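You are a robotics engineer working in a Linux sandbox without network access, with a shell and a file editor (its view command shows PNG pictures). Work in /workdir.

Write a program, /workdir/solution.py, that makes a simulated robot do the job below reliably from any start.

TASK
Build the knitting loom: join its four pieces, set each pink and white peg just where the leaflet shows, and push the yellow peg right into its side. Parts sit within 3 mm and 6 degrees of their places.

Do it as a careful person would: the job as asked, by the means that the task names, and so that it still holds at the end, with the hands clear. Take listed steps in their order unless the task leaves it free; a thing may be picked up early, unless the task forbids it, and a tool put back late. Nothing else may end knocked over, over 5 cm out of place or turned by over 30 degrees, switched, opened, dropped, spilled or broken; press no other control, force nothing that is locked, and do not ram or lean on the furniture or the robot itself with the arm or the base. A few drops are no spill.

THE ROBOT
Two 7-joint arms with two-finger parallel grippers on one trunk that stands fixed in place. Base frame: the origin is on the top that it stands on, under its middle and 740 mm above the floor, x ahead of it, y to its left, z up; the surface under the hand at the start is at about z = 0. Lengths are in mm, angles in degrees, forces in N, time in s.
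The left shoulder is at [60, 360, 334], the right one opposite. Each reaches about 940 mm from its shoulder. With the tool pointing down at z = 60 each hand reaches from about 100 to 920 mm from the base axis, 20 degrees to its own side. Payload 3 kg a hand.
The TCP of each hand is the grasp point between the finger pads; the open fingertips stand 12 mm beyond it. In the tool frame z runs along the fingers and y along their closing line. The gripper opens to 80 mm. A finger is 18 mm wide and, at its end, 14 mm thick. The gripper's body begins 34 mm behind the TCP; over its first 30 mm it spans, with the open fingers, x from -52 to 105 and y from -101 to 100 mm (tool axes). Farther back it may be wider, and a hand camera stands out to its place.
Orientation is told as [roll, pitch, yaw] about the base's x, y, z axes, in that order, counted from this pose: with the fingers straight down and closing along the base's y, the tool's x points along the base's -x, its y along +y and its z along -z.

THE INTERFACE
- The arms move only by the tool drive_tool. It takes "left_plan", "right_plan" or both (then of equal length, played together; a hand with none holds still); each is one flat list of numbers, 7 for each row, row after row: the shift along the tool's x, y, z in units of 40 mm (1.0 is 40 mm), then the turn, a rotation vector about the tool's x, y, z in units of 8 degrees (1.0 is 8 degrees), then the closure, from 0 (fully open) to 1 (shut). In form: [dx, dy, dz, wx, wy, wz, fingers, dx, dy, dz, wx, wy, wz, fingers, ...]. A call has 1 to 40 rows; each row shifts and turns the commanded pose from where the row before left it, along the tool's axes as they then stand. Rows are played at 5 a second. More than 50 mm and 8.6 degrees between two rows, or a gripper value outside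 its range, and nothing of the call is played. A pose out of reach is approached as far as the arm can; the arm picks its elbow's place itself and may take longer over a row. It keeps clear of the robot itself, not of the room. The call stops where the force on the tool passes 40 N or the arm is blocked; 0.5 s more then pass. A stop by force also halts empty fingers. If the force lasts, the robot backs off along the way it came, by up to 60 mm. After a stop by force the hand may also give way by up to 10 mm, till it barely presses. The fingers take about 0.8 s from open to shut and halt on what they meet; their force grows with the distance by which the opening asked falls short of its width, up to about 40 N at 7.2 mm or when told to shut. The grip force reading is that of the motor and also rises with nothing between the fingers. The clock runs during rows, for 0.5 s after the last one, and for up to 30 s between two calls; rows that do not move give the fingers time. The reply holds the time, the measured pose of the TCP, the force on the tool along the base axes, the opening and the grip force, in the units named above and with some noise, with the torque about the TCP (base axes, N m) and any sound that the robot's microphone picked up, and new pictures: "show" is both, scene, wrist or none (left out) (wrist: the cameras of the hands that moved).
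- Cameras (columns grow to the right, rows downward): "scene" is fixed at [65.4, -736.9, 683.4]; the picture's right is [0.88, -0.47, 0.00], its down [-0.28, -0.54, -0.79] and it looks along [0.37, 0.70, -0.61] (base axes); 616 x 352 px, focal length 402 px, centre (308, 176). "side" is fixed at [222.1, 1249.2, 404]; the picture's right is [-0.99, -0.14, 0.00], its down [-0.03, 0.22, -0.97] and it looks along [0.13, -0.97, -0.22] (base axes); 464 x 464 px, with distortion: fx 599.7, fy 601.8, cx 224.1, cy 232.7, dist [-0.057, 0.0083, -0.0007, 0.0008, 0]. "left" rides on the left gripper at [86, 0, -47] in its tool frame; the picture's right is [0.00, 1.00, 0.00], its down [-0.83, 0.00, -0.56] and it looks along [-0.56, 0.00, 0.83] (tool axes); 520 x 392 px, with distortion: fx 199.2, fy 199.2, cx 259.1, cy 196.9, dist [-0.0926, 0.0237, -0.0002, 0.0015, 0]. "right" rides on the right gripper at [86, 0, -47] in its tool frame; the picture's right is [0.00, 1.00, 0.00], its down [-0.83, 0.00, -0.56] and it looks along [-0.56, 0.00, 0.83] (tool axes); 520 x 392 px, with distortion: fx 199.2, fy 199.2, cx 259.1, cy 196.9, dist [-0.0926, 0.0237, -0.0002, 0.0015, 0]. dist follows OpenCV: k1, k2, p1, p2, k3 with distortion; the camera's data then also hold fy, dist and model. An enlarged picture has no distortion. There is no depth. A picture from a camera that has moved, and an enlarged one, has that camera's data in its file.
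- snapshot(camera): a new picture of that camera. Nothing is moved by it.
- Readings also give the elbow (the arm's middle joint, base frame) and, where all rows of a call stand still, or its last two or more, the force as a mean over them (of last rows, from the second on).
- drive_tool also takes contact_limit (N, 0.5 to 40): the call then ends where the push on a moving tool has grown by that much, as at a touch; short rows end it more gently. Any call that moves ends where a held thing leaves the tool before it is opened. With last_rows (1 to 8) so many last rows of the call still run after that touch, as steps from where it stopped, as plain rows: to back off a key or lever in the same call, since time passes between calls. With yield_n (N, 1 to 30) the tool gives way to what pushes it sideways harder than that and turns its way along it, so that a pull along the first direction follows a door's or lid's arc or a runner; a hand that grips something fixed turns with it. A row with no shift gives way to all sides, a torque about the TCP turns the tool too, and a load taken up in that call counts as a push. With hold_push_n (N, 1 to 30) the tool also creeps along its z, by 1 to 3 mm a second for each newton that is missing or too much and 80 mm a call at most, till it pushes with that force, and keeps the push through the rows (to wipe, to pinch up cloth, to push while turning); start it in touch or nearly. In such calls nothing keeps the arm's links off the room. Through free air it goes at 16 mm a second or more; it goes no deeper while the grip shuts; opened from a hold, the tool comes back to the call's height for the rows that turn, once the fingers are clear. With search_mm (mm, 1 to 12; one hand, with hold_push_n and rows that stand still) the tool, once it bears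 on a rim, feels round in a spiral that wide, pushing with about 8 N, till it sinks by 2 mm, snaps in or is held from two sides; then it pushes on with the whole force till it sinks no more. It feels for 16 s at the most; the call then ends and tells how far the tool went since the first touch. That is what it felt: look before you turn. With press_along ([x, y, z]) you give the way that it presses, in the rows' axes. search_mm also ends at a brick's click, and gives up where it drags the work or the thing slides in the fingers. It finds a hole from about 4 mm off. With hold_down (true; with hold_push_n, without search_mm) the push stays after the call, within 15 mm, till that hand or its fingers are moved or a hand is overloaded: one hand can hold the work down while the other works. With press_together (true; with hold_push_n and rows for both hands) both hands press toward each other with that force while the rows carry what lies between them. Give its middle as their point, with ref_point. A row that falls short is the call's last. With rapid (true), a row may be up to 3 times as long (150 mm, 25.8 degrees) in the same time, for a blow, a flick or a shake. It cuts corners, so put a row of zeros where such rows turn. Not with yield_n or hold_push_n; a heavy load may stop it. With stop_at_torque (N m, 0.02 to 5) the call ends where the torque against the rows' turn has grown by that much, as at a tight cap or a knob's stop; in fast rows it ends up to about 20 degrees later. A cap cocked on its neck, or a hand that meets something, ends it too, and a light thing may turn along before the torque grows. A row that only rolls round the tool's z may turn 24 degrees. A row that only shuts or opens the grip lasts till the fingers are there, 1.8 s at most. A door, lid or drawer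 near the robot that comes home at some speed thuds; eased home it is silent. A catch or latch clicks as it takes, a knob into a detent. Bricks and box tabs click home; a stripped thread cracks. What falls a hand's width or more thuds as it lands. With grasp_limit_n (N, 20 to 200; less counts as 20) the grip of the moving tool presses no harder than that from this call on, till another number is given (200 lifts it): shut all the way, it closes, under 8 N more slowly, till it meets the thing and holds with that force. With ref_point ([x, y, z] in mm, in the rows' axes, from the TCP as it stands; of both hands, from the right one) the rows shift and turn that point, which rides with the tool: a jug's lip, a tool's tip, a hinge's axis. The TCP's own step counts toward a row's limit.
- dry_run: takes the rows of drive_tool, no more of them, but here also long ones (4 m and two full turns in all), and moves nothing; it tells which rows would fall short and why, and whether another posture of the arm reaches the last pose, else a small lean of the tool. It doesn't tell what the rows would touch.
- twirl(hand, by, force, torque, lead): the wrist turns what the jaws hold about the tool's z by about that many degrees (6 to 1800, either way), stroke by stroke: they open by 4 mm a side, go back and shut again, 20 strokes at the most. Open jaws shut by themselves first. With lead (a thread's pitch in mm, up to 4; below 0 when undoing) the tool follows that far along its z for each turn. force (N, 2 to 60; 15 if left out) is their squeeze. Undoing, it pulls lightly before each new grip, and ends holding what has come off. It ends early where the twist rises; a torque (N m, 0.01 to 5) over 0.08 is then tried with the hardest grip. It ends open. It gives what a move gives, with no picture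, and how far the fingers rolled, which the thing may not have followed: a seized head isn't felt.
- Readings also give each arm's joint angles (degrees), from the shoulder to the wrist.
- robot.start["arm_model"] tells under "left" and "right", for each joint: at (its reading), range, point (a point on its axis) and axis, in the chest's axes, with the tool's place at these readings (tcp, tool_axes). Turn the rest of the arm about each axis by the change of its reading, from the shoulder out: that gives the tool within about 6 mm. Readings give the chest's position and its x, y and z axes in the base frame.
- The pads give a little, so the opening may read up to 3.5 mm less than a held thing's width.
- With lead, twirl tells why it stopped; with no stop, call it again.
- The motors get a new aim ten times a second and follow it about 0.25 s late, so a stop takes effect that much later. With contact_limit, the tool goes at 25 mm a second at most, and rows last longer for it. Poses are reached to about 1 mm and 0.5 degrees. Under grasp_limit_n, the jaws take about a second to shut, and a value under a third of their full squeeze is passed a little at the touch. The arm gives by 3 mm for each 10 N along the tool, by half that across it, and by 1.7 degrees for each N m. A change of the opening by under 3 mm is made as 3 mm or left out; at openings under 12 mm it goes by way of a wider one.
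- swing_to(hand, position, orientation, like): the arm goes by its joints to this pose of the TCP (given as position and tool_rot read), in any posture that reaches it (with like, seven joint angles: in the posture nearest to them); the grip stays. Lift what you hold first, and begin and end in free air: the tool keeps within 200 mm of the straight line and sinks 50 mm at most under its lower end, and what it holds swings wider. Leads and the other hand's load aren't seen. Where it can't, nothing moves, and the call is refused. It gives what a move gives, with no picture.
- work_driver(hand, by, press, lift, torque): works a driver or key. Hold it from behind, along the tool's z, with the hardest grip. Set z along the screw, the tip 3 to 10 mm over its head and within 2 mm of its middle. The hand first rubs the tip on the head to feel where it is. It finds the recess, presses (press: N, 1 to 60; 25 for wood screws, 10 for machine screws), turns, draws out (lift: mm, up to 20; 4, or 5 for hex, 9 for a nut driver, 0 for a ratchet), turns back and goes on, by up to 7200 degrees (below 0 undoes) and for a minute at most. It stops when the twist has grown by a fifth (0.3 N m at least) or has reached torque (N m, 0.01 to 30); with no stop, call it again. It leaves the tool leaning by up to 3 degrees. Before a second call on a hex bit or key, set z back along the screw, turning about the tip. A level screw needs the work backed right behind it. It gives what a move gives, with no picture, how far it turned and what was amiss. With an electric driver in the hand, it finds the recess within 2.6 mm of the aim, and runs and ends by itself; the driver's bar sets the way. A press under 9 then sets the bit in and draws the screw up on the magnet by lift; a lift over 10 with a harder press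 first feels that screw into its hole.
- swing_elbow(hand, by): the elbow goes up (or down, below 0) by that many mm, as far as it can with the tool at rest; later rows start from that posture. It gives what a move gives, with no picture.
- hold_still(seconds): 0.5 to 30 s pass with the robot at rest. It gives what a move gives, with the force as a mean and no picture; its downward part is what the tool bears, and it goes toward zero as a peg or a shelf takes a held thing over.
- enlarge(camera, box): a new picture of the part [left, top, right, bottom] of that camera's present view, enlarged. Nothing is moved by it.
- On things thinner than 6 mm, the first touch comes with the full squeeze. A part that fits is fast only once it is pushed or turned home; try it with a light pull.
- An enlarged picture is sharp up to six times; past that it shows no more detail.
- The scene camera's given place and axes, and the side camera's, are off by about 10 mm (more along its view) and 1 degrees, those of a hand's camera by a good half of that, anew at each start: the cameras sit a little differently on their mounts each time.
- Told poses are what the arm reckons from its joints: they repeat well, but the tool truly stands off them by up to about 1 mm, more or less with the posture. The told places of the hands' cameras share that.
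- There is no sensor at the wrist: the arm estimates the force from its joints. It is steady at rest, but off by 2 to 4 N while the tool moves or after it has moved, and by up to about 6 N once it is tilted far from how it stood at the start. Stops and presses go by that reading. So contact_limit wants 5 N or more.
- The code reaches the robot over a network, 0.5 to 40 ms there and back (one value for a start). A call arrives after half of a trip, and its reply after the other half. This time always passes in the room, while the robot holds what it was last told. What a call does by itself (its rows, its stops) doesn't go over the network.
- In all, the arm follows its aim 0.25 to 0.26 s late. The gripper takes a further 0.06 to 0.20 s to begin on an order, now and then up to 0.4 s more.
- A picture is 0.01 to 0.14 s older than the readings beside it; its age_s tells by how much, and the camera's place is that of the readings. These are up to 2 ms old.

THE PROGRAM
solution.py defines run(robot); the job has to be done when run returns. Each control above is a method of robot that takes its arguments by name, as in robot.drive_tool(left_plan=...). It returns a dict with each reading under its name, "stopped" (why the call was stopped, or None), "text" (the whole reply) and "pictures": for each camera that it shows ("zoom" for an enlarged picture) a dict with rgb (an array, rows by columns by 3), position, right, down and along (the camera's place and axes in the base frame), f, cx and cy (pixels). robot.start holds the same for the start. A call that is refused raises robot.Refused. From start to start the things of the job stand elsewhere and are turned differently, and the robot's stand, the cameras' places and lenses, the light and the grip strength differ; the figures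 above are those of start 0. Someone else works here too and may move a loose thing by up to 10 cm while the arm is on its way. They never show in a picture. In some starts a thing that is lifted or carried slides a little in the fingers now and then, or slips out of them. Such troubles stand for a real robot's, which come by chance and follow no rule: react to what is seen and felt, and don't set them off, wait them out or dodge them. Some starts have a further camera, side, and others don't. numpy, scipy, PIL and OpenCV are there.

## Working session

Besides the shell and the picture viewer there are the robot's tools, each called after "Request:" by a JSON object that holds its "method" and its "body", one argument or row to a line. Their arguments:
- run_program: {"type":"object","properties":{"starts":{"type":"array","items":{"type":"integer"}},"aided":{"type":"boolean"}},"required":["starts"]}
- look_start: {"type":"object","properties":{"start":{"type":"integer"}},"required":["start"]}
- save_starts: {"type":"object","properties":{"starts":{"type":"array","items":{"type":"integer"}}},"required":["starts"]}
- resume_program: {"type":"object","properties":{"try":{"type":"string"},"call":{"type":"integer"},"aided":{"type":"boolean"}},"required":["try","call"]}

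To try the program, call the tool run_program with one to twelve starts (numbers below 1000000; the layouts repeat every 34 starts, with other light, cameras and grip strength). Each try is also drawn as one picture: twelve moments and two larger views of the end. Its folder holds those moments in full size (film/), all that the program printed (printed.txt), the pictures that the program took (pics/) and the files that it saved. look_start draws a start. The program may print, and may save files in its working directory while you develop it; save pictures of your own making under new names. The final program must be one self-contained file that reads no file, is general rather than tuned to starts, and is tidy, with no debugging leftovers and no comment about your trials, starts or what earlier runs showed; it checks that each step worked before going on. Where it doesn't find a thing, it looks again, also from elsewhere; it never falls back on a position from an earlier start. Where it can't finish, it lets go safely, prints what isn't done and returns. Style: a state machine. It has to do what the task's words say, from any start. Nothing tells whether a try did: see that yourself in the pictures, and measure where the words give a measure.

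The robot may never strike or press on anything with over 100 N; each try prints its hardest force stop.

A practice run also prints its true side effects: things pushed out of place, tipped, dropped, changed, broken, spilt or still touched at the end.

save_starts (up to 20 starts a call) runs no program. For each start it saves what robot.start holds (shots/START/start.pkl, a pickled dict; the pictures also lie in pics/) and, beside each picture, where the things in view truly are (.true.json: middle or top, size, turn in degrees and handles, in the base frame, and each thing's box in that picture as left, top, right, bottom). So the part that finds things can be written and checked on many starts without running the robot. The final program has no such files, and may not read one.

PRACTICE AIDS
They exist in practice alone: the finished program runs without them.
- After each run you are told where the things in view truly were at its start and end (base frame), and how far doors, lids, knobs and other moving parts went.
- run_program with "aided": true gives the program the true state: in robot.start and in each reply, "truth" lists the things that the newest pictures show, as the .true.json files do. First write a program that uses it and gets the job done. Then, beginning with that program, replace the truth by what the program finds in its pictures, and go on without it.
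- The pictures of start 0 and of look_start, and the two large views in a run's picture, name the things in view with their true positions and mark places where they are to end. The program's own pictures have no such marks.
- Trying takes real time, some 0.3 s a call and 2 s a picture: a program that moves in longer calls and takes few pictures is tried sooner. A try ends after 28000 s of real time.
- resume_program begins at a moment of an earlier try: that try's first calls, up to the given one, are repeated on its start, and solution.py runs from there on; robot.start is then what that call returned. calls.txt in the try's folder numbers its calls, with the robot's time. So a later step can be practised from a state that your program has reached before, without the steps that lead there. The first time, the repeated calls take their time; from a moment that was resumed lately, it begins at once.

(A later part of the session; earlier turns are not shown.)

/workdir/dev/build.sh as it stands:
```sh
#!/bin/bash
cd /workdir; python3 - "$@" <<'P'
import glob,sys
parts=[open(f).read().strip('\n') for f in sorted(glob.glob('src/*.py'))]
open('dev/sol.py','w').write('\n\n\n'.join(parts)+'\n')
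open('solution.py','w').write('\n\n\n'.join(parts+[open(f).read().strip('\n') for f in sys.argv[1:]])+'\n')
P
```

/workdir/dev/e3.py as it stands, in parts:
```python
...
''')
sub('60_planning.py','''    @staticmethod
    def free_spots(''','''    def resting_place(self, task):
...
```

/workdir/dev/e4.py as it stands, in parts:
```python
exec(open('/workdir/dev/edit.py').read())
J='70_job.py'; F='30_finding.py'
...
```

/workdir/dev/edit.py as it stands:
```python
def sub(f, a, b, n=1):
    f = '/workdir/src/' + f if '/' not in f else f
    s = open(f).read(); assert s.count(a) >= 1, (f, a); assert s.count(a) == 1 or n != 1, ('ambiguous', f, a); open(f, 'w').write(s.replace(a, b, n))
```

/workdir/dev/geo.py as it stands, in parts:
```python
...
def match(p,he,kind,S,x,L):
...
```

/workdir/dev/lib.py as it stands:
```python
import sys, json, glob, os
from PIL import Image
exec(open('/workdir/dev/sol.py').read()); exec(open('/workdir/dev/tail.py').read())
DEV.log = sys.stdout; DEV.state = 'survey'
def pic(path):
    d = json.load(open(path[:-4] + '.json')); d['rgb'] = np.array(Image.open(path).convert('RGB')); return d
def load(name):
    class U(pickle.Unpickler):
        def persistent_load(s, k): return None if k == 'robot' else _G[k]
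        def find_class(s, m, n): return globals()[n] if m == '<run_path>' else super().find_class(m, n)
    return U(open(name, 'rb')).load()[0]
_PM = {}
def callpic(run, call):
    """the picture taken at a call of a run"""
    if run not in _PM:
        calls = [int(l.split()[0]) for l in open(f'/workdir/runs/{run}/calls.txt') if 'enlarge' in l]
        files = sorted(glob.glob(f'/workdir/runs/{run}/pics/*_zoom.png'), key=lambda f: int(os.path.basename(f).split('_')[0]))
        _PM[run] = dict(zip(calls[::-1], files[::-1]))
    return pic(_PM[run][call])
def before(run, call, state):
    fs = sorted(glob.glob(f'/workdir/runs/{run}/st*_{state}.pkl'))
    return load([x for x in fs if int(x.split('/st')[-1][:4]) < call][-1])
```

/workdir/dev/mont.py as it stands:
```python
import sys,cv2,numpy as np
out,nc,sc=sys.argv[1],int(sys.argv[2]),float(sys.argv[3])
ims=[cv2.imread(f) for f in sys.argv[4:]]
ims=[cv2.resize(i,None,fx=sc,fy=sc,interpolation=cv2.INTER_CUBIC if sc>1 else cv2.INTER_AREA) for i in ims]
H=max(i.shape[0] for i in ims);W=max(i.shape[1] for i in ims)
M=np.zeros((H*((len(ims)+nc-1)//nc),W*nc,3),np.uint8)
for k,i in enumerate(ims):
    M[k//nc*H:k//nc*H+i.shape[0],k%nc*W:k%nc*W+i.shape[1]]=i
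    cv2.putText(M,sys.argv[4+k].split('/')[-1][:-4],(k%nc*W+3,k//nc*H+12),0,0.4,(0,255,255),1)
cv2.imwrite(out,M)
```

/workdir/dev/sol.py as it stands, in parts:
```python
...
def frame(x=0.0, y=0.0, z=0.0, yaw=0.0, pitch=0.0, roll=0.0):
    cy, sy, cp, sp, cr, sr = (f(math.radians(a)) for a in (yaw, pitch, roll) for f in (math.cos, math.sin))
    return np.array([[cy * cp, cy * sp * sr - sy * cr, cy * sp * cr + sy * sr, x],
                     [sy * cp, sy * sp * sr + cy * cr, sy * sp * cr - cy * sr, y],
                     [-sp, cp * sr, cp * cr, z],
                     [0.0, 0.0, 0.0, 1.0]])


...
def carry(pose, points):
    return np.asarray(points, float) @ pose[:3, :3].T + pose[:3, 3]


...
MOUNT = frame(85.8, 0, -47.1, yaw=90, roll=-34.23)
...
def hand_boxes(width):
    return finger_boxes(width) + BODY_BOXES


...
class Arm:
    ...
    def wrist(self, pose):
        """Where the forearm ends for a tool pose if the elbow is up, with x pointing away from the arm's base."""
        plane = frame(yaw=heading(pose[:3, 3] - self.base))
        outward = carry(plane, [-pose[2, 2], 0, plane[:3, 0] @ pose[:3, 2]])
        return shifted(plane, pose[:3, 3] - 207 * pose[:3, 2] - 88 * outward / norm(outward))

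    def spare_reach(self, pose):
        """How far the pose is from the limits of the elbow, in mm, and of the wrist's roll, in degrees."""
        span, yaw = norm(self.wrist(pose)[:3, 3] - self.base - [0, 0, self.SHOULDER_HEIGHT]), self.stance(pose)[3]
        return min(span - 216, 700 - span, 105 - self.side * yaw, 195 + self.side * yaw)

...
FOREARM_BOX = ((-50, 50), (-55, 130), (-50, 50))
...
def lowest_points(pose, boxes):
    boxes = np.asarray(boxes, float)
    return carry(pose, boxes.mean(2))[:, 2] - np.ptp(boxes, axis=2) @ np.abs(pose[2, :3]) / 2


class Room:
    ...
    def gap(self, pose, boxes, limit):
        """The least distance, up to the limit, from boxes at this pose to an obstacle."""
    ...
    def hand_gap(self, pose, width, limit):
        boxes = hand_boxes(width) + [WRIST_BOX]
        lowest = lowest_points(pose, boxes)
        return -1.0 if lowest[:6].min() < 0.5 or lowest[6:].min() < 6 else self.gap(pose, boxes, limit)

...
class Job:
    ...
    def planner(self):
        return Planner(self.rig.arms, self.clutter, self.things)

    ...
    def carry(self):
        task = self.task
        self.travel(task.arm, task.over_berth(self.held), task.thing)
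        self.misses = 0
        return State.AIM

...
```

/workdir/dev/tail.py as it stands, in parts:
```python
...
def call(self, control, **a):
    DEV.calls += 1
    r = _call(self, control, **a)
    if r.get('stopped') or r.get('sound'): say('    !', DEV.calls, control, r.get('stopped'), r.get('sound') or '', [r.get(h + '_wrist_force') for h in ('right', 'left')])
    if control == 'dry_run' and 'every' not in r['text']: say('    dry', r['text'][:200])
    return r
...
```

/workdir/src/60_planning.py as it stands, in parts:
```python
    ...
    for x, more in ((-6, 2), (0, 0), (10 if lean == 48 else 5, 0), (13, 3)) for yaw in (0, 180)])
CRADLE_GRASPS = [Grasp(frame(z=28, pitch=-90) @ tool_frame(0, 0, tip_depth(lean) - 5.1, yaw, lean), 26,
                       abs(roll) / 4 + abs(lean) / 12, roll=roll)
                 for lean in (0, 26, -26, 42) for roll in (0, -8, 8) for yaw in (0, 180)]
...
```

View /tmp/a.png

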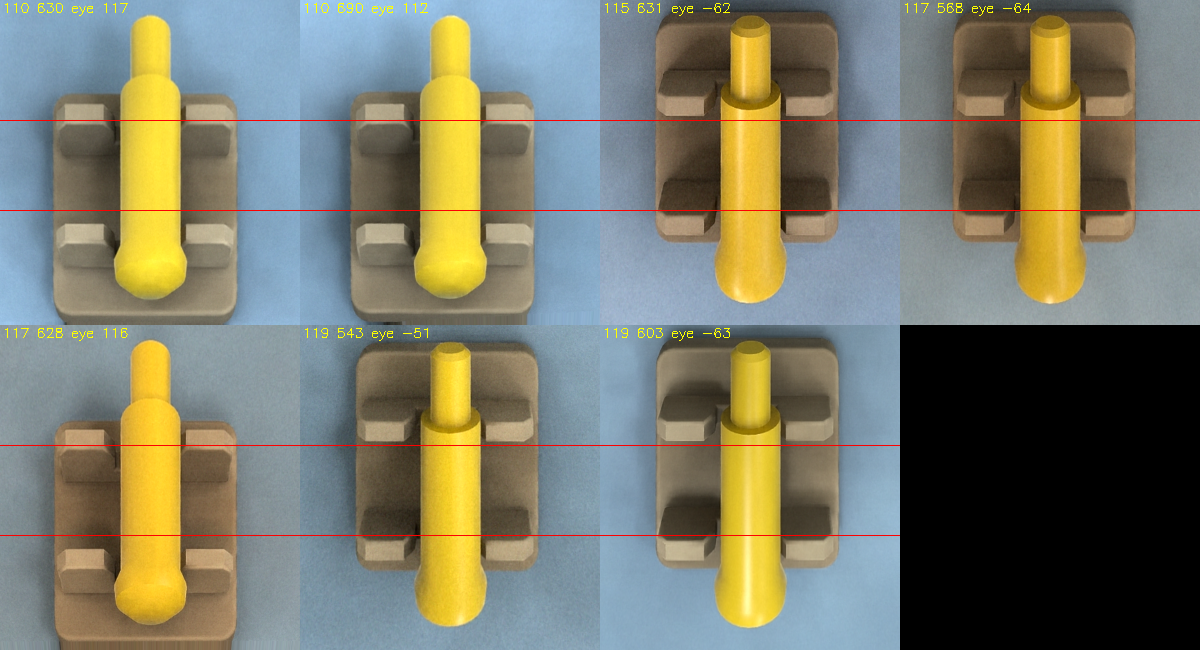

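```bash
cd /workdir && grep -A90 'task yellow' runs/048_start114/log.txt | grep -v ' fit .* G ' | cut -c1-200 | head -80; sed -n '/^CHOOSE call 58/,/RECOVER/p' runs/048_start107/log.txt | cut -c1-250; ls runs/048_start114/d05[5-9]* runs/048_start114/d060* runs/048_start107/d006*
```

```text
  task yellow peg [ 468. -543.   15.] -> yellow peg [417. 185.  10.] right cost 3.63 pick [-24. 420.  23. 174.  -1.  -0.] put [ 56. 679.  17. -14.   0.   0.]
FETCH call 550 clock 691.2 real 1075
      fit 553 T yellow r 6 q 0.99 n 133 [-0.68  0.75 -0.62] [-0.24 -0.38  0.41]
      fit 553 T yellow r 6 q 0.52 n 130 [-1.41  1.13  0.54] [0.15 0.25 0.42]
      fit 553 T yellow r 6 q 0.99 n 133 [-0.68  0.75 -0.62] [-0.24 -0.38  0.41]
      fit 556 T yellow r 3 q 0.62 n 101 [-0.6   0.34  0.29] [-0.24 -0.42 -0.07]
CARRY call 557 clock 703.3 real 1082
AIM call 558 clock 711.3 real 1088
      fit 559 T yellow r 2 q 1.0 n 52 [ 0.15 -0.01 -0.09] [ 0.09  0.05 -0.02]
ENTER call 559 clock 711.3 real 1089
      fit 561 T yellow r 2 q 0.76 n 19 [-0.    0.01 -0.12] [ 0.02  0.61 -0.12]
      fit 561 T yellow r 2 q 0.0 n 13 [-0. -0. -0.] [0. 0. 0.]
      fit 561 T yellow r 2 q 0.08 n 13 [ 0.58 -0.19  0.24] [-0.    0.39  0.08]
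      fit 561 T yellow r 2 q 0.44 n 25 [0.63 0.03 0.09] [-0.01 -2.27  0.02]
      fit 561 T yellow r 9 q 0.96 n 27 [-1.61  0.01 -0.62] [ 0.04  3.32 -0.1 ]
    meas [-1.72  0.61 18.72 -0.02  3.27 -0.19] F [ 0.   0.1 -0.4] w 10.9
      fit 563 T yellow r 2 q 0.52 n 13 [ 0.16 -0.04  0.02] [ 0.03 -0.05  0.01]
      fit 563 T yellow r 2 q 0.0 n 13 [ 0.  0. -0.] [-0. -0. -0.]
      fit 563 T yellow r 2 q 0.04 n 14 [-0.34  0.08 -0.17] [-0.   -0.29 -0.03]
      fit 563 T yellow r 2 q 0.24 n 23 [-1.08  0.14 -0.19] [-0.01  0.17 -0.01]
      fit 563 T yellow r 9 q 0.56 n 15 [ 1.19 -0.03  0.45] [ 0.15 -2.26 -0.04]
    meas [-0.26 -0.39 16.76  0.1   0.48 -0.15] F [-0.6  0.  -0.6] w 10.9
      fit 565 T yellow r 2 q 0.52 n 13 [ 0.16 -0.08  0.01] [ 0.01 -0.05  0.03]
      fit 565 T yellow r 2 q 0.0 n 13 [-0. -0. -0.] [0. 0. 0.]
      fit 565 T yellow r 2 q 0.08 n 14 [ 0.4  -0.16  0.17] [0.01 0.28 0.06]
      fit 565 T yellow r 2 q 0.0 n 14 [-0. -0. -0.] [0. 0. 0.]
      fit 565 T yellow r 9 q 0.52 n 13 [ 1.34 -0.05  0.42] [ 0.   -2.38  0.06]
    meas [-1.35 -0.2  14.06  1.12  0.53 -0.21] F [0.7 1.  1.9] w 10.9
AIM call 566 clock 720.3 real 1108
      fit 567 T yellow r 2 q 1.0 n 52 [ 2.06 -0.02  0.29] [-0.01 -2.82  0.16]
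ENTER call 567 clock 720.3 real 1109
      fit 569 T yellow r 2 q 0.92 n 23 [1.04 0.04 0.22] [ 0.04 -1.5   0.12]
    meas [-0.74 -1.3  18.53 -0.24  1.17 -0.47] F [-0.7 -0.2 -1.2] w 10.9
      fit 571 T yellow r 2 q 0.8 n 20 [-0.    0.13 -0.07] [0.06 0.26 0.44]
      fit 571 T yellow r 2 q 0.0 n 13 [-0.  0.  0.] [ 0.  0. -0.]
      fit 571 T yellow r 2 q 0.0 n 13 [ 0.  0. -0.] [ 0.  0. -0.]
      fit 571 T yellow r 2 q 0.31 n 26 [0.85 0.01 0.57] [ 0.01 -0.54  0.  ]
      fit 571 T yellow r 9 q 0.72 n 20 [-0.37  0.04 -1.76] [0.01 4.79 0.26]
    meas [-1.49  0.81 18.34  0.57  2.06 -0.25] F [-0.5 -0.7 -0.7] w 10.9
      fit 573 T yellow r 2 q 0.52 n 13 [ 0.13 -0.11  0.02] [ 0.01 -0.02  0.04]
      fit 573 T yellow r 2 q 0.04 n 13 [ 0.14 -0.02  0.07] [0.   0.12 0.01]
      fit 573 T yellow r 2 q 0.04 n 13 [-0.24 -0.11 -0.13] [ 0.   -0.23  0.04]
      fit 573 T yellow r 2 q 0.24 n 22 [-1.14 -0.07 -0.19] [-0.    0.19 -0.05]
      fit 573 T yellow r 9 q 0.52 n 13 [ 0.99 -0.06  0.19] [-0.01 -1.36  0.06]
    meas [-0.28 -0.92 16.48 -0.35  0.19 -0.  ] F [-0.8 -1.1 -0.7] w 10.9
      fit 575 T yellow r 2 q 0.52 n 15 [ 0.02 -0.06 -0.01] [ 0.   -0.03  0.03]
      fit 575 T yellow r 2 q 0.04 n 13 [ 0.47 -0.13  0.25] [0.   0.43 0.05]
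      fit 575 T yellow r 2 q 0.04 n 13 [-0.33  0.08 -0.16] [-0.   -0.28 -0.03]
      fit 575 T yellow r 2 q 0.27 n 26 [-1.45  0.02 -0.15] [-0.    0.13  0.  ]
      fit 575 T yellow r 9 q 0.52 n 15 [ 0.34 -0.06  0.01] [-0.02 -0.41  0.06]
    meas [ 0.03 -0.1  17.19 -0.37  0.01  0.05] F [-0.6 -0.9 -0.5] w 10.9
      fit 577 T yellow r 2 q 0.52 n 13 [ 0.1  -0.07 -0.  ] [ 0.02 -0.06  0.03]
      fit 577 T yellow r 2 q 0.08 n 13 [-0.12 -0.19 -0.06] [ 0.   -0.1   0.07]
      fit 577 T yellow r 2 q 0.12 n 13 [0.59 0.04 0.29] [ 0.03  0.49 -0.02]
      fit 577 T yellow r 2 q 0.0 n 14 [ 0. -0.  0.] [-0. -0. -0.]
CHOOSE call 58 clock 77.4 real 200
PLAN_SITE call 58 clock 77.4 real 200
  site [ 540. -555.] -105.0
CHOOSE call 58 clock 77.4 real 269
  task purple bar [ 206. -182.    0.] -> purple bar [ 492. -542.    0.] right cost 2.77 pick [ 51. 230.  17.  -8.  30.   0.] put [-23. 469.  17.  98.  30.   0.]
FETCH call 61 clock 108.4 real 280
      fit 64 P purple r 6 q 0.99 n 213 [-0.69  0.42  0.11] [ 0.11 -0.2   0.13]
    ! 66 drive_tool stopped in row 5 (right hand): the force on the tool changed by as much as was asked; the commanded pose now lies on the row's line, as far along as the tool got  [[-1.0, 0.6, -1.3], [-0.3, -2.1, 1.8]]
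  TROUBLE the right hand did not arrive: stopped in row 5 (right hand): the force on the tool changed by as much as was asked; the commanded pose now lies on the row's line, as far along as the tool got
RECOVER call 66 clock 120.1 real 289
CHOOSE call 581 clock 736.0 real 1113
  task white peg [ 445. -431.    1.] -> white peg 5 [ 599. -531.    8.] right cost 7.45 pick [-11. 391.  35.  14. -15.   0.] put [-18. 565.  42.  63. -15.   0.]
FETCH call 582 clock 736.0 real 1130
      fit 585 T white r 6 q 0.96 n 84 [-1.46 -0.75 -0.01] [-0.36 -0.02 -0.  ]
      fit 588 T white r 3 q 0.7 n 87 [ 0.69  0.34 -1.17] [ 0.14 -0.08  0.  ]
CARRY call 589 clock 770.5 real 1139
AIM call 590 clock 773.9 real 1144
      fit 591 T white r 2 q 1.0 n 82 [-0.92  0.12  0.25] [ 0.21  0.31 -0.03]
      fit 591 G purple+teal r 8 q 0.82 n 444 [-1.73 -1.5  -0.36] [ 0.01 -0.02  0.17]
      fit 591 G purple+teal r 0 q 0.61 n 453 [-0.9  -0.86 -0.79] [0.15 0.27 0.47]
      fit 591 G teal r 2 q 0.82 n 217 [ 0.04  0.02 -0.42] [-0.02 -0.18  0.04]
      fit 591 G teal r 0 q 0.82 n 217 [ 0.01  0.02 -0.37] [-0.03 -0.16  0.04]
ENTER call 591 clock 773.9 real 1145
      fit 593 T white r 2 q 0.88 n 82 [-1.6   0.12  0.79] [0.24 0.74 0.02]
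      fit 593 T white r 2 q 0.42 n 76 [-1.86  0.13  1.07] [ 0.09 -0.68 -0.01]
      fit 593 T white r 2 q 0.47 n 68 [-4.09  0.23 -0.54] [ 0.18  0.6  -0.04]
      fit 593 T white r 2 q 0.6 n 87 [ 1.58 -0.16  1.28] [ 0.01 -0.11 -0.02]
      fit 593 G teal r 2.5 q 0.85 n 121 [ 0.18  0.83 -0.82] [-0.08 -0.05 -0.13]
      fit 593 G teal r 0 q 0.82 n 121 [ 0.19  0.83 -0.81] [-0.08 -0.06 -0.11]
    meas [-0.75  0.13 17.19  0.03  0.22  0.14] F [ 0.2 -0.8 -0.9] w 11.2
      fit 595 T white r 2 q 0.93 n 81 [-1.51  0.1   0.72] [0.25 0.64 0.01]
      fit 595 G teal r 2.5 q 0.86 n 123 [ 0.14 -0.19 -0.79] [-0.03 -0.15  0.05]
      fit 595 G teal r 0 q 0.82 n 124 [ 0.16 -0.11 -0.78] [-0.05 -0.13  0.05]
    meas [-0.76  0.34 17.23  0.04  0.25  0.12] F [ 0.2 -0.9 -0.7] w 11.2
      fit 597 T white r 2 q 0.88 n 82 [-1.65  0.09  0.81] [ 0.29  0.96 -0.  ]
      fit 597 T white r 2 q 0.43 n 76 [-0.53 -0.1   0.43] [-0.21 -0.11  0.05]
      fit 597 T white r 2 q 0.35 n 66 [-1.33  0.14 -0.32] [ 0.55 -0.02 -0.15]
      fit 597 T white r 2 q 0.68 n 85 [ 1.8  -0.08  1.55] [ 0.1  -0.9  -0.03]
      fit 597 G teal r 2.5 q 0.82 n 122 [ 0.13 -0.11 -0.7 ] [ 0.11 -0.23  0.11]
      fit 597 G teal r 0 q 0.83 n 121 [ 0.1  -0.09 -0.64] [ 0.07 -0.21  0.07]
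    meas [-0.02 -0.49 15.91 -0.03  0.64  0.06] F [ 0.   0.1 -1.3] w 11.2
      fit 599 T white r 2 q 0.62 n 55 [-1.09 -0.08  0.62] [-0.24  2.2   0.11]
      fit 599 T white r 2 q 0.31 n 52 [ 1.2  -0.15  0.15] [-0.05  1.    0.02]
      fit 599 T white r 2 q 0.19 n 48 [-1.37 -0.15  0.08] [-0.37 -0.53  0.11]
      fit 599 T white r 2 q 0.25 n 61 [-0.72 -0.42 -0.12] [-0.88  0.87  0.24]
      fit 599 T white r 9 q 0.41 n 34 [-8.73  0.65  7.99] [ 0.78 -0.89 -0.17]
      fit 599 G teal r 2.5 q 0.82 n 92 [-0.31  0.53 -0.64] [ 0.06 -0.24  0.11]
      fit 599 G teal r 0 q 0.63 n 99 [-1.09 -1.67  0.62] [0.36 0.89 0.05]
    meas [-0.93 -0.26  6.11  0.57  1.93 -0.05] F [-0.5 -0.4 -0.6] w 11.2
SEAT call 599 clock 779.2 real 1156
      fit 600 T white r 2 q 0.71 n 55 [-1.06 -0.03  0.61] [0.04 2.25 0.01]
      fit 600 T white r 2 q 0.25 n 52 [-0.24 -0.01  0.42] [-0.   -1.08 -0.02]
      fit 600 T white r 2 q 0.21 n 47 [-1.14 -0.05 -0.37] [-0.31  0.03  0.1 ]
      fit 600 T white r 2 q 0.19 n 63 [-0.13 -0.47  0.13] [-0.98  0.54  0.26]
      fit 600 T white r 9 q 0.36 n 39 [-4.05  0.62  4.88] [  1.6  -14.2   -0.53]
      fit 600 G teal r 2.5 q 0.81 n 97 [ 0.14  0.82 -0.58] [ 0.04 -0.21 -0.  ]
      fit 600 G teal r 0 q 0.62 n 95 [ 0.03  0.11 -0.  ] [-0.19  0.87  0.01]
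    meas [-1.8  -0.84  6.26  0.25  1.94 -0.01] F [-0.5 -0.4 -0.6] w 11.2
      fit 602 T white r 2 q 0.87 n 46 [-1.19  0.05  0.59] [ 0.4   3.03 -0.03]
      fit 602 T white r 2 q 0.35 n 37 [ 0.53 -0.14  0.37] [0.01 0.57 0.02]
      fit 602 T white r 2 q 0.21 n 28 [ 0.99 -0.26  0.35] [-0.59  0.02  0.16]
      fit 602 T white r 2 q 0.22 n 50 [0.01 0.23 0.67] [-0.49 -0.49  0.11]
      fit 602 G teal r 2.5 q 0.76 n 76 [ 0.14 -0.05 -0.51] [-0.01  0.02 -0.11]
      fit 602 G teal r 0 q 0.76 n 76 [ 0.17 -0.03 -0.52] [-0.01  0.03 -0.13]
    meas [-2.66 -1.35  0.02 -0.28  2.52  0.06] F [-0.9  0.4  1.8] w 11.2
RELEASE call 602 clock 781.5 real 1163
      fit 604 T white r 3 q 0.61 n 100 [1.08 0.21 2.02] [ 0.11 -0.41  0.15]
      fit 604 T white r 3 q 0.38 n 64 [-0.22 -1.56  1.79] [0.11 2.84 0.49]
      fit 604 T white r 3 q 0.3 n 114 [ 2.78 -3.06 -1.  ] [ 2.57 -0.29  0.66]
CHECK call 605 clock 784.2 real 1168
      fit 606 G purple+teal r 8 q 0.8 n 377 [-0.48 -1.12 -0.84] [ 0.19 -0.17 -0.45]
      fit 606 G purple+teal r 0 q 0.73 n 370 [-0.23 -0.16 -0.86] [-0.14 -0.13 -0.42]
      fit 606 G teal r 2 q 0.84 n 203 [-0.15 -0.05 -0.61] [-0.07 -0.22  0.01]
      fit 606 G teal r 0 q 0.84 n 203 [-0.16 -0.06 -0.6 ] [-0.07 -0.24  0.01]
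      fit 606 T white r 6 q 0.99 n 94 [ 0.34 -0.18  0.07] [ 0.1  -0.18 -0.  ]
  seated white peg 5 misfit 0.27 [-0.3   0.32  0.07]
CHOOSE call 606 clock 784.2 real 1169
  TROUBLE found no way to set the white peg 6
RECOVER call 606 clock 784.2 real 1169
runs/048_start107/d0064_fetch.jpg
runs/048_start114/d0553_fetch.jpg
runs/048_start114/d0556_fetch.jpg
runs/048_start114/d0559_aim.jpg
runs/048_start114/d0561_enter.jpg
runs/048_start114/d0563_enter.jpg
runs/048_start114/d0565_enter.jpg
runs/048_start114/d0567_aim.jpg
runs/048_start114/d0569_enter.jpg
runs/048_start114/d0571_enter.jpg
runs/048_start114/d0573_enter.jpg
runs/048_start114/d0575_enter.jpg
runs/048_start114/d0577_enter.jpg
runs/048_start114/d0579_aim.jpg
runs/048_start114/d0581_enter.jpg
runs/048_start114/d0583_enter.jpg
runs/048_start114/d0585_enter.jpg
runs/048_start114/d0587_enter.jpg
runs/048_start114/d0589_enter.jpg
runs/048_start114/d0591_enter.jpg
runs/048_start114/d0593_aim.jpg
runs/048_start114/d0595_enter.jpg
runs/048_start114/d0597_enter.jpg
runs/048_start114/d0599_enter.jpg
runs/048_start114/d0601_enter.jpg
runs/048_start114/d0603_enter.jpg
runs/048_start114/d0604_seat.jpg
runs/048_start114/d0606_seat.jpg
runs/048_start114/d0608_seat.jpg
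```

```bash
cd /workdir && r=runs/048_start114; python3 dev/mont.py /tmp/a.png 3 0.6 $r/d0559* $r/d0561* $r/d0565* $r/d0603* $r/d0608* runs/048_start107/d0064*; grep -A400 'SEAT call 603' $r/log.txt | grep -v ' fit ' | cut -c1-200 | head -30
```

```text
SEAT call 603 clock 752.4 real 1198
    meas [-1.5  -0.36  9.1   0.37  0.23 -0.05] F [-0.2  0.1  0.1] w 10.9
    meas [-1.55 -0.1   2.96  0.89  0.35 -0.01] F [ 0.2  0.4 -0.8] w 10.9
    meas [-1.43 -0.07  2.53  1.07  0.21 -0.05] F [ 0.5  0.4 -1. ] w 10.9
    meas [-1.49 -0.06  2.9   1.24  0.4  -0.04] F [ 0.2 -0.2 -1.1] w 10.9
  TROUBLE the yellow peg did not go home
RECOVER call 610 clock 758.7 real 1229
SURVEY call 614 clock 762.6 real 1233
  found {'wood_f': 3, 'purple_f': 1, 'teal_f': 3, 'pink': 7, 'white': 7, 'yellow': 1} lying 0 seated 19
CHOOSE call 665 clock 796.8 real 1305
INSPECT call 665 clock 796.8 real 1305
PARK call 668 clock 829.9 real 1321
```

View /tmp/a.png

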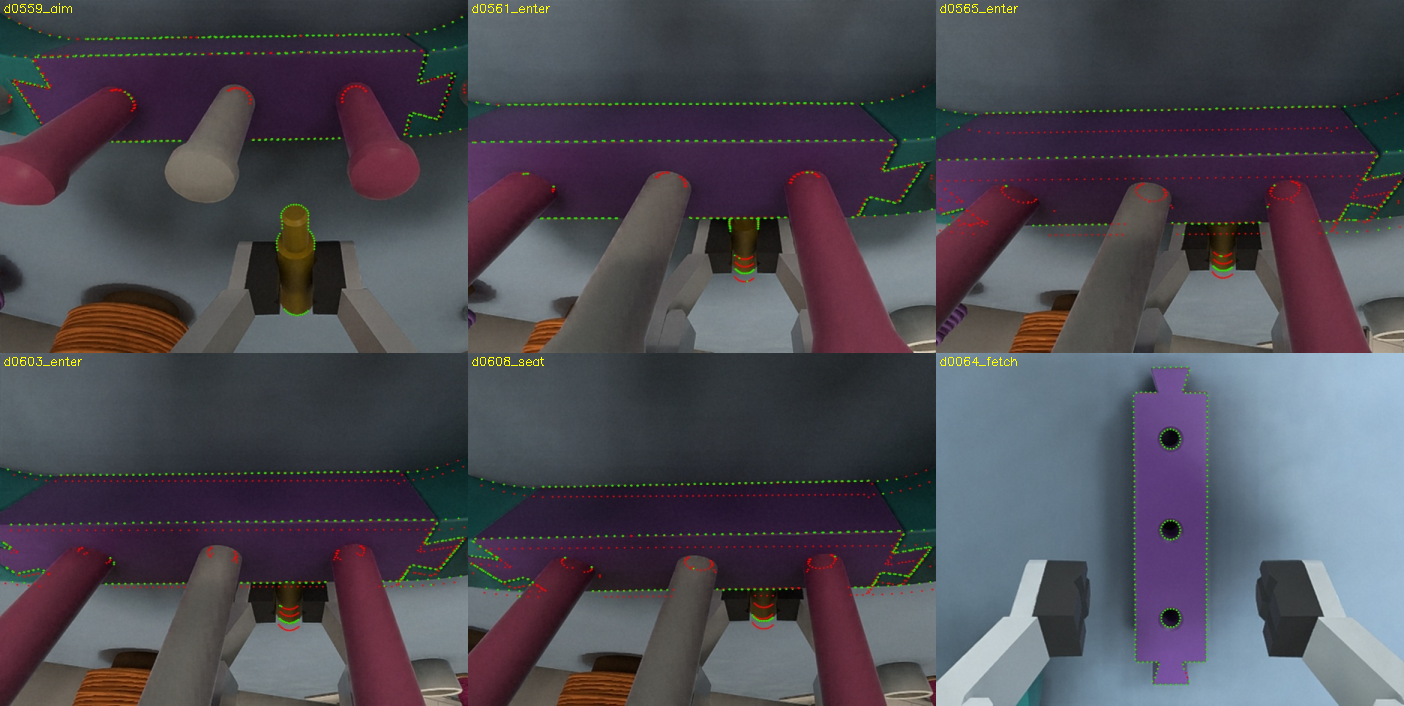

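```bash
cd /workdir && cat > dev/y2.py <<'E'
import glob,re,sys
for f in sorted(glob.glob('/workdir/runs/0[3-9]*/log.txt')):
    if f.split('/')[-2][:3] < sys.argv[1]: continue
    L=open(f).read().splitlines(); on=False
    for l in L:
        if l.startswith('  task'):
            on='-> yellow peg' in l
            if on: print('\n'+f.split('/')[-2][:12],l.split('cost')[1].split()[0],end=' '); ns=[]; first=True; st=''
        elif on:
            if re.match('[A-Z_]+ call',l):
                st=l.split()[0]
                if st in('ENTER','SEAT'): print(st[0],end=' '); first=True
            if 'T yellow r 2' in l and st=='ENTER' and first: print('n'+l.split(' n ')[1].split()[0],end=' '); first=False
            if 'meas' in l and st=='SEAT': print([round(float(x),1) for x in l.split('[')[1].split(']')[0].split()[:3]],end='')
            if 'TROUBLE' in l: print('TROUBLE',l[10:45],end=' ')
            if 'seated yellow' in l: print(' OK',l.split('misfit')[1],end='')
E
python3 dev/y2.py 037
```

```text
037_start37 4.11 E n63 S [1.6, 1.2, 5.9][0.9, 0.6, -2.8]
037_start37 3.82 S [-0.4, -1.2, -2.2][-0.3, -1.1, -2.0] OK  1.19 [-0.15 -0.02  1.2 ]
037_start44 3.79 E n59 S [-0.4, -0.5, 6.2][0.1, 0.5, -1.7] OK  1.52 [-1.25  0.09  1.52]
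037_start48 3.86 E n62 S [0.4, -1.2, 9.5][1.1, -2.0, -1.9] OK  1.2 [-1.04  0.21  1.21]
037_start56 4.45 E n60 S [-2.6, 0.2, 8.8][-1.7, 0.1, 0.1] OK  0.93 [-0.75 -0.01  0.93]
037_start57 3.93 TROUBLE the right hand did not arrive: stop 
037_start57 5.09 TROUBLE the right hand did not arrive: stop 
037_start57 3.93 TROUBLE the right hand did not arrive: stop 
037_start63 3.83 E n61 S [0.4, 0.8, 5.7][0.2, 0.5, -0.9] OK  1.5 [-1.49  0.05  1.5 ]
038_start45 3.84 E n64 S [-0.5, -0.4, 11.0][-0.3, -1.0, -1.5]TROUBLE the loom is not where it was 
038_start45 3.09 E n30 S [-0.4, -0.1, 6.9][-0.6, 0.1, -0.2] OK  0.41 [-0.03  0.2  -0.1 ]
038_start60 3.84 E n64 S [0.4, -1.3, 8.2][-0.4, -0.6, -0.4] OK  1.45 [-1.34 -0.07  1.45]
038_start75 3.77 E n23 S [0.5, -0.2, 6.5][0.2, -0.1, 0.8] OK  0.64 [-0.02  0.04 -0.86]
038_start90 4.75 E n61 S [0.4, -0.2, 8.8][-0.2, -0.3, -1.1] OK  1.61 [-1.39 -0.05  1.61]
042_start40 4.29 E n30 E n30 S [0.1, -0.1, 6.2][0.3, 0.3, -0.0] OK  0.4 [ 0.01  0.11 -0.44]
042_start59 3.81 E n63 E n63 S [-0.1, -0.6, 6.6][-1.1, -0.1, -0.3] OK  0.99 [-0.7 -0.   1. ]
042_start64 3.1 E n26 S [-0.2, -0.1, 6.9][-0.1, 0.1, 0.7] OK  0.55 [-0.3   0.19 -0.75]
042_start68 3.1 E n21 S [-0.2, 0.2, 6.6][-0.1, 0.2, 0.1] OK  0.45 [-0.04  0.12 -0.52]
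042_start69 3.9 E n57 S [0.1, -1.0, 8.0][-0.5, 0.1, 0.6] OK  1.4 [-1.27  0.1   1.4 ]
042_start91 3.94 E n59 S [-2.0, -1.0, 7.2][-1.7, -0.8, 0.2] OK  0.99 [-0.78  0.01  0.99]
043_start36 3.18 E n29 S [-1.1, 0.1, 7.6][-1.2, -0.1, -0.1] OK  0.37 [ 0.05  0.   -0.37]
044_start36 3.19 E n27 E n28 S [0.3, -0.1, 7.0][0.4, 0.1, 2.6][0.4, 0.1, 0.9] OK  0.2 [ 0.06  0.02 -0.07]
045_start36 3.25 E n26 S [0.5, 0.2, 6.4][0.6, 0.0, 1.2] OK  0.35 [-0.04  0.13 -0.34]
048_start110 3.93 TROUBLE the right hand did not arrive: stop 
048_start110 5.93 E n68 S [0.0, -0.8, 8.4][0.3, -0.8, -0.2] OK  0.98 [-1.19  0.01  0.98]
048_start114 3.63 E n19 E n23 E n21 E n22 S [-1.5, -0.4, 9.1][-1.6, -0.1, 3.0][-1.4, -0.1, 2.5][-1.5, -0.1, 2.9]TROUBLE the yellow peg did not go home 
048_start115 3.51 TROUBLE the left hand did not arrive: stopp 
048_start115 3.42 E n29 S [-0.5, 0.1, 7.9][-0.7, 0.4, 0.5] OK  0.31 [ 0.08  0.17 -0.11]
048_start117 3.84 TROUBLE the left hand did not arrive: stopp 
048_start117 4.35 E n64 S [0.0, -0.7, 6.2][-1.1, -0.0, 0.2] OK  1.42 [-1.09  0.07  1.43]
048_start118 3.95 E n63 S [0.2, -0.9, 6.2][-1.1, -0.7, -0.2] OK  1.4 [-1.09  0.13  1.41]
048_start119 3.43 TROUBLE the left hand did not arrive: stopp 
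048_start119 3.22 TROUBLE the right hand did not arrive: stop 
048_start119 4.01 E n63 S [0.2, -0.8, 6.2][0.9, -1.4, -1.2] OK  1.35 [-1.11  0.09  1.35]
048_start120 4.08 E n19 S [0.5, 0.3, 7.2][0.2, 0.1, 0.7] OK  0.65 [-0.1  0.2 -0.8]
```

```bash
cd /workdir && cat src/55_loom.py
```

```text
# ---------------------------------------------------------------- the loom

# The loom's frame is in its middle, on the table, with the purple bar at -y and its side hole facing -y.
# As on the leaflet, the pegs alternate all the way round, with a white one in the middle of the purple bar.
PIECES = {"purple bar": frame(y=-50), "right bend": frame(57.5), "left bend": frame(-57.5, yaw=180),
          "teal bar": frame(y=50)}
BENDS = {"right bend": -1, "left bend": 1}
HOLES = ([("purple bar", k) for k in range(3)] + [("right bend", k) for k in range(4)]
         + [("teal bar", k) for k in (2, 1, 0)] + [("left bend", k) for k in range(4)])
PEG_SEATS = {f"{('pink', 'white')[number % 2]} peg {number // 2 + 1}": hole for number, hole in enumerate(HOLES)}
YELLOW = "yellow peg"
KINDS = {"purple bar": (BAR, "purple"), "right bend": (BEND, "teal"), "left bend": (BEND, "teal"),
         "teal bar": (BAR, "teal"), **{seat: (PEG, seat.split()[0]) for seat in [*PEG_SEATS, YELLOW]}}
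STEPS = [["purple bar"], list(BENDS), ["teal bar"], *([seat for seat in PEG_SEATS if seat.startswith(colour)]
                                                      for colour in ("pink", "white")), [YELLOW]]
SEATED = 2.5
NEARLY_SEATED = 9.0


def open_socket(bend, seat):
    """The middle of the socket of a seated bend that takes the teal bar."""
    return carry(bend.pose, [5, -50 * BENDS[seat], 0])


@dataclass
class Berth:
    """A place for a thing.  The thing goes in along its own -z, by `depth`, at the mouths given in its frame."""
    seat: str
    hosts: list
    offset: np.ndarray
    depth: float = 0.0
    mouths: tuple = ((0, 0, 0),)

    @property
    def pose(self):
        if len(self.hosts) == 2:
            right, left = map(open_socket, self.hosts, BENDS)
            span = right - left
            slope = math.degrees(math.asin(span[2] / norm(span)))
            return frame(*(right + left) / 2, heading(span), -slope) @ self.offset
        return self.hosts[0].pose @ self.offset if self.hosts else self.offset

    def turned(self, turn):
        return replace(self, offset=self.offset @ turn)


class Loom:
    """The site and the things that sit in their seats so far."""

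    def __init__(self, site=None):
        self.site = site
        self.parts = {}

    @property
    def pieces(self):
        return [self.parts[seat] for seat in PIECES if seat in self.parts]

    @property
    def pegs(self):
        return [self.parts[seat] for seat in PEG_SEATS if seat in self.parts]

    def berth(self, seat):
        """The berth of a seat, or None while the pieces that form it are missing."""
        if seat == "purple bar":
            return Berth(seat, [], self.site @ PIECES[seat])
        needs = list(BENDS) if seat == "teal bar" else [PEG_SEATS[seat][0] if seat in PEG_SEATS else "purple bar"]
        if any(piece not in self.parts for piece in needs):
            return None
        hosts = [self.parts[piece] for piece in needs]
        if seat == "teal bar":
            return Berth(seat, hosts, np.eye(4), HEIGHT, ((62, 0, 0), (-62, 0, 0)))
        if seat in BENDS:
            return Berth(seat, hosts, inv(PIECES["purple bar"]) @ PIECES[seat], HEIGHT, ((5, 50 * BENDS[seat], 0),))
        if seat == YELLOW:
            return Berth(seat, hosts, SIDE_HOLE @ frame(z=-PEG_TIP), PEG_TIP)
        return Berth(seat, hosts, hosts[0].shape.peg_seats[PEG_SEATS[seat][1]], PEG_TIP)

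    def misfit(self, seat, thing):
        """How far, in mm, a thing is from its seat."""
        berth = self.berth(seat)
        if thing.shape is PEG:
            axis = np.outer([PEG_TIP, 35], [0, 0, 1])
            misses = carry(inv(berth.pose) @ thing.pose, axis) - axis
            return max(misses[:, 2].max(), np.linalg.norm(misses, axis=1).max() / 1.5)
        return min(np.linalg.norm(thing.bounds - carry(berth.pose @ turn, thing.shape.bounds), axis=1).max()
                   for turn in symmetries(thing))

    def engaged(self, berth, thing):
        """Whether a thing has entered a berth, however far."""
        return bool(berth.hosts) and self.misfit(berth.seat, thing) < NEARLY_SEATED

    def open_seats(self, thing):
        return [seat for seat, kind in KINDS.items() if kind == (thing.shape, thing.colour) and seat not in self.parts]

    def take(self, seat, thing):
        """Records a thing as seated; the teal bar's frame is turned to agree with the loom's."""
        if seat == "teal bar" and thing.pose[:3, 0] @ self.berth(seat).pose[:3, 0] < 0:
            thing.pose = thing.pose @ frame(yaw=180)
        self.parts[seat] = thing

    def settle(self):
        """Lets the site and the seated pegs follow the pieces."""
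        if self.parts:
            self.site = levelled(self.parts["purple bar"].pose) @ inv(PIECES["purple bar"])
        for seat in set(self.parts) - set(PIECES):
            self.parts[seat].pose = self.berth(seat).pose

    def square_up(self):
        """Once the ring is closed its pieces can only lie as drawn: puts them so, about their common middle."""
        if len(self.pieces) == len(PIECES):
            places = np.array([piece.pose[:3, 3] for piece in self.pieces])
            drawn = np.array([offset[:3, 3] for offset in PIECES.values()])
            yaw = heading([(drawn * places).sum(), np.cross(drawn, places)[:, 2].sum()])
            for seat, offset in PIECES.items():
                self.parts[seat].pose = frame(*places.mean(0)[:2], 0, yaw) @ offset
            self.settle()

    @classmethod
    def recognised(cls, things, purple):
        """The loom formed by a purple bar and whatever else sits at or near its seat."""
        loom = cls()
        loom.parts["purple bar"] = purple
        for seat in list(KINDS)[1:]:
            for thing in of_kind(things, *KINDS[seat]) if loom.berth(seat) else []:
                if seat not in loom.parts and loom.misfit(seat, thing) < NEARLY_SEATED:
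                    loom.take(seat, thing)
        loom.settle()
        return loom

    @classmethod
    def finished(cls, site):
        """How the loom would stand at a site."""
        loom = cls(site)
        for seat, kind in KINDS.items():
            loom.parts[seat] = Thing(*kind, loom.berth(seat).pose)
        return loom


def symmetries(thing):
    """The turns that leave a thing looking the same."""
    if thing.shape is PEG and thing.upright:
        return [frame(yaw=yaw) for yaw in range(0, 360, 15)]
    return [frame(), frame(yaw=180)] if (thing.shape, thing.colour) == (BAR, "teal") else [frame()]
```

```bash
cd /workdir
cat > /tmp/e.py <<'E'
exec(open('dev/edit.py').read())
sub('60_planning.py','frame(z=28, pitch=-90)','frame(z=29, pitch=-90)')
E
python3 /tmp/e.py; sed -i "s|\[r.get(h + '_wrist_force') for h in ('right', 'left')\])|[(r.get(h + '_position'), r.get(h + '_wrist_force')) for h in ('right', 'left') if h + '_plan' in a])|; s|r.get('stopped'), r.get('sound') or ''|(r.get('stopped') or '')[:90], r.get('sound') or ''|" dev/tail.py
bash dev/build.sh dev/tail.py; cat > /tmp/t.py <<'E'
exec(open('/workdir/dev/lib.py').read())
for g in CRADLE_GRASPS[:2]: print(carry(g.pose, MOUNT[:3,3]))
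j=before('048_start107',62,'fetch'); t=j.task
room=j.planner.room([t.thing])
print(t.pick, room.hand_gap(t.pick,46,30), lowest_points(t.pick,hand_boxes(46)), room.gap(t.arm.wrist(t.pick),[FOREARM_BOX],60), t.arm.spare_reach(t.pick))
E
python3 /tmp/t.py; ls runs/048_start107/st006*; echo "/workdir/runs/048_start107/st0061_fetch.pkl 0" > dev/resume.txt
```

```text
[-54.    0.  -56.8]
[-54.   -0.  114.8]
[[  -0.64   -0.67   -0.37  205.7 ]
 [  -0.58    0.74   -0.34 -181.85]
 [   0.5     0.     -0.87   17.39]
 [   0.      0.      0.      1.  ]] 23.891187992156127 [  2.5    2.5   18.45  18.45  24.27  24.27  37.84  45.23  29.86  94.1  110.62  86.55  79.99] 60 57.19169861593929
runs/048_start107/st0061_fetch.pkl
runs/048_start107/st0066_recover.pkl
```

Request:
{"method": "resume_program", "body": {
  "try": "048_start107",
  "call": 61
}}

```text
start 107: the program ran to its end; ended at 157 s after 60 calls; force stops 0; side effects: none; picture: runs/049_start107/film.png
truly, at the start (base frame, mm): knitting loom bar middle [205.0, -181.0, 11.0], turned -138.0 degrees; knitting loom bar middle [374.0, -77.0, 11.0], turned 8.0 degrees; knitting loom bend middle [293.0, 59.0, 11.0], turned 96.0 degrees; knitting loom bend middle [359.0, -193.0, 11.0], turned 66.0 degrees; loom peg middle [146.0, 243.0, 26.0], turned -16.0 degrees; loom peg middle [281.0, 180.0, 36.0], turned -98.0 degrees; loom peg middle [331.0, 217.0, 36.0], turned -98.0 degrees; loom peg middle [325.0, 174.0, 36.0], turned -98.0 degrees; loom peg middle [374.0, 211.0, 36.0], turned -98.0 degrees; loom peg middle [368.0, 167.0, 36.0], turned -98.0 degrees; loom peg middle [418.0, 205.0, 36.0], turned -98.0 degrees; loom peg middle [216.0, -366.0, 26.0], turned -121.0 degrees; loom peg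 middle [281.0, -490.0, 26.0], turned 9.0 degrees; loom peg middle [331.0, -420.0, 36.0], turned -88.0 degrees; loom peg middle [332.0, -464.0, 36.0], turned -88.0 degrees; loom peg middle [375.0, -419.0, 36.0], turned -88.0 degrees
truly, at the end (base frame, mm): knitting loom bar middle [228.0, -95.0, 11.0], turned -137.0 degrees; knitting loom bar middle [374.0, -77.0, 11.0], turned 8.0 degrees; knitting loom bend middle [293.0, 59.0, 11.0], turned 96.0 degrees; knitting loom bend middle [359.0, -193.0, 11.0], turned 66.0 degrees; loom peg middle [146.0, 243.0, 26.0], turned -16.0 degrees; loom peg middle [281.0, 180.0, 36.0], turned -98.0 degrees; loom peg middle [331.0, 217.0, 36.0], turned -98.0 degrees; loom peg middle [325.0, 174.0, 36.0], turned -98.0 degrees; loom peg middle [374.0, 211.0, 36.0], turned -98.0 degrees; loom peg middle [368.0, 167.0, 36.0], turned -98.0 degrees; loom peg middle [418.0, 205.0, 36.0], turned -98.0 degrees; loom peg middle [216.0, -366.0, 26.0], turned -121.0 degrees; loom peg middle [281.0, -490.0, 26.0], turned 9.0 degrees; loom peg middle [331.0, -420.0, 36.0], turned -88.0 degrees; loom peg middle [332.0, -464.0, 36.0], turned -88.0 degrees; loom peg middle [375.0, -419.0, 36.0], turned -88.0 degrees
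call 67 SURVEY: the purple bar is not where it was
Not done: purple bar, right bend, left bend, teal bar, pink peg 1, white peg 1, pink peg 2, white peg 2, pink peg 3, white peg 3, pink peg 4, white peg 4, pink peg 5, white peg 5, pink peg 6, white peg 6, pink peg 7, white peg 7, yellow peg
tasks 1 setbacks 1 calls 121 clock 156.9 real 93
```

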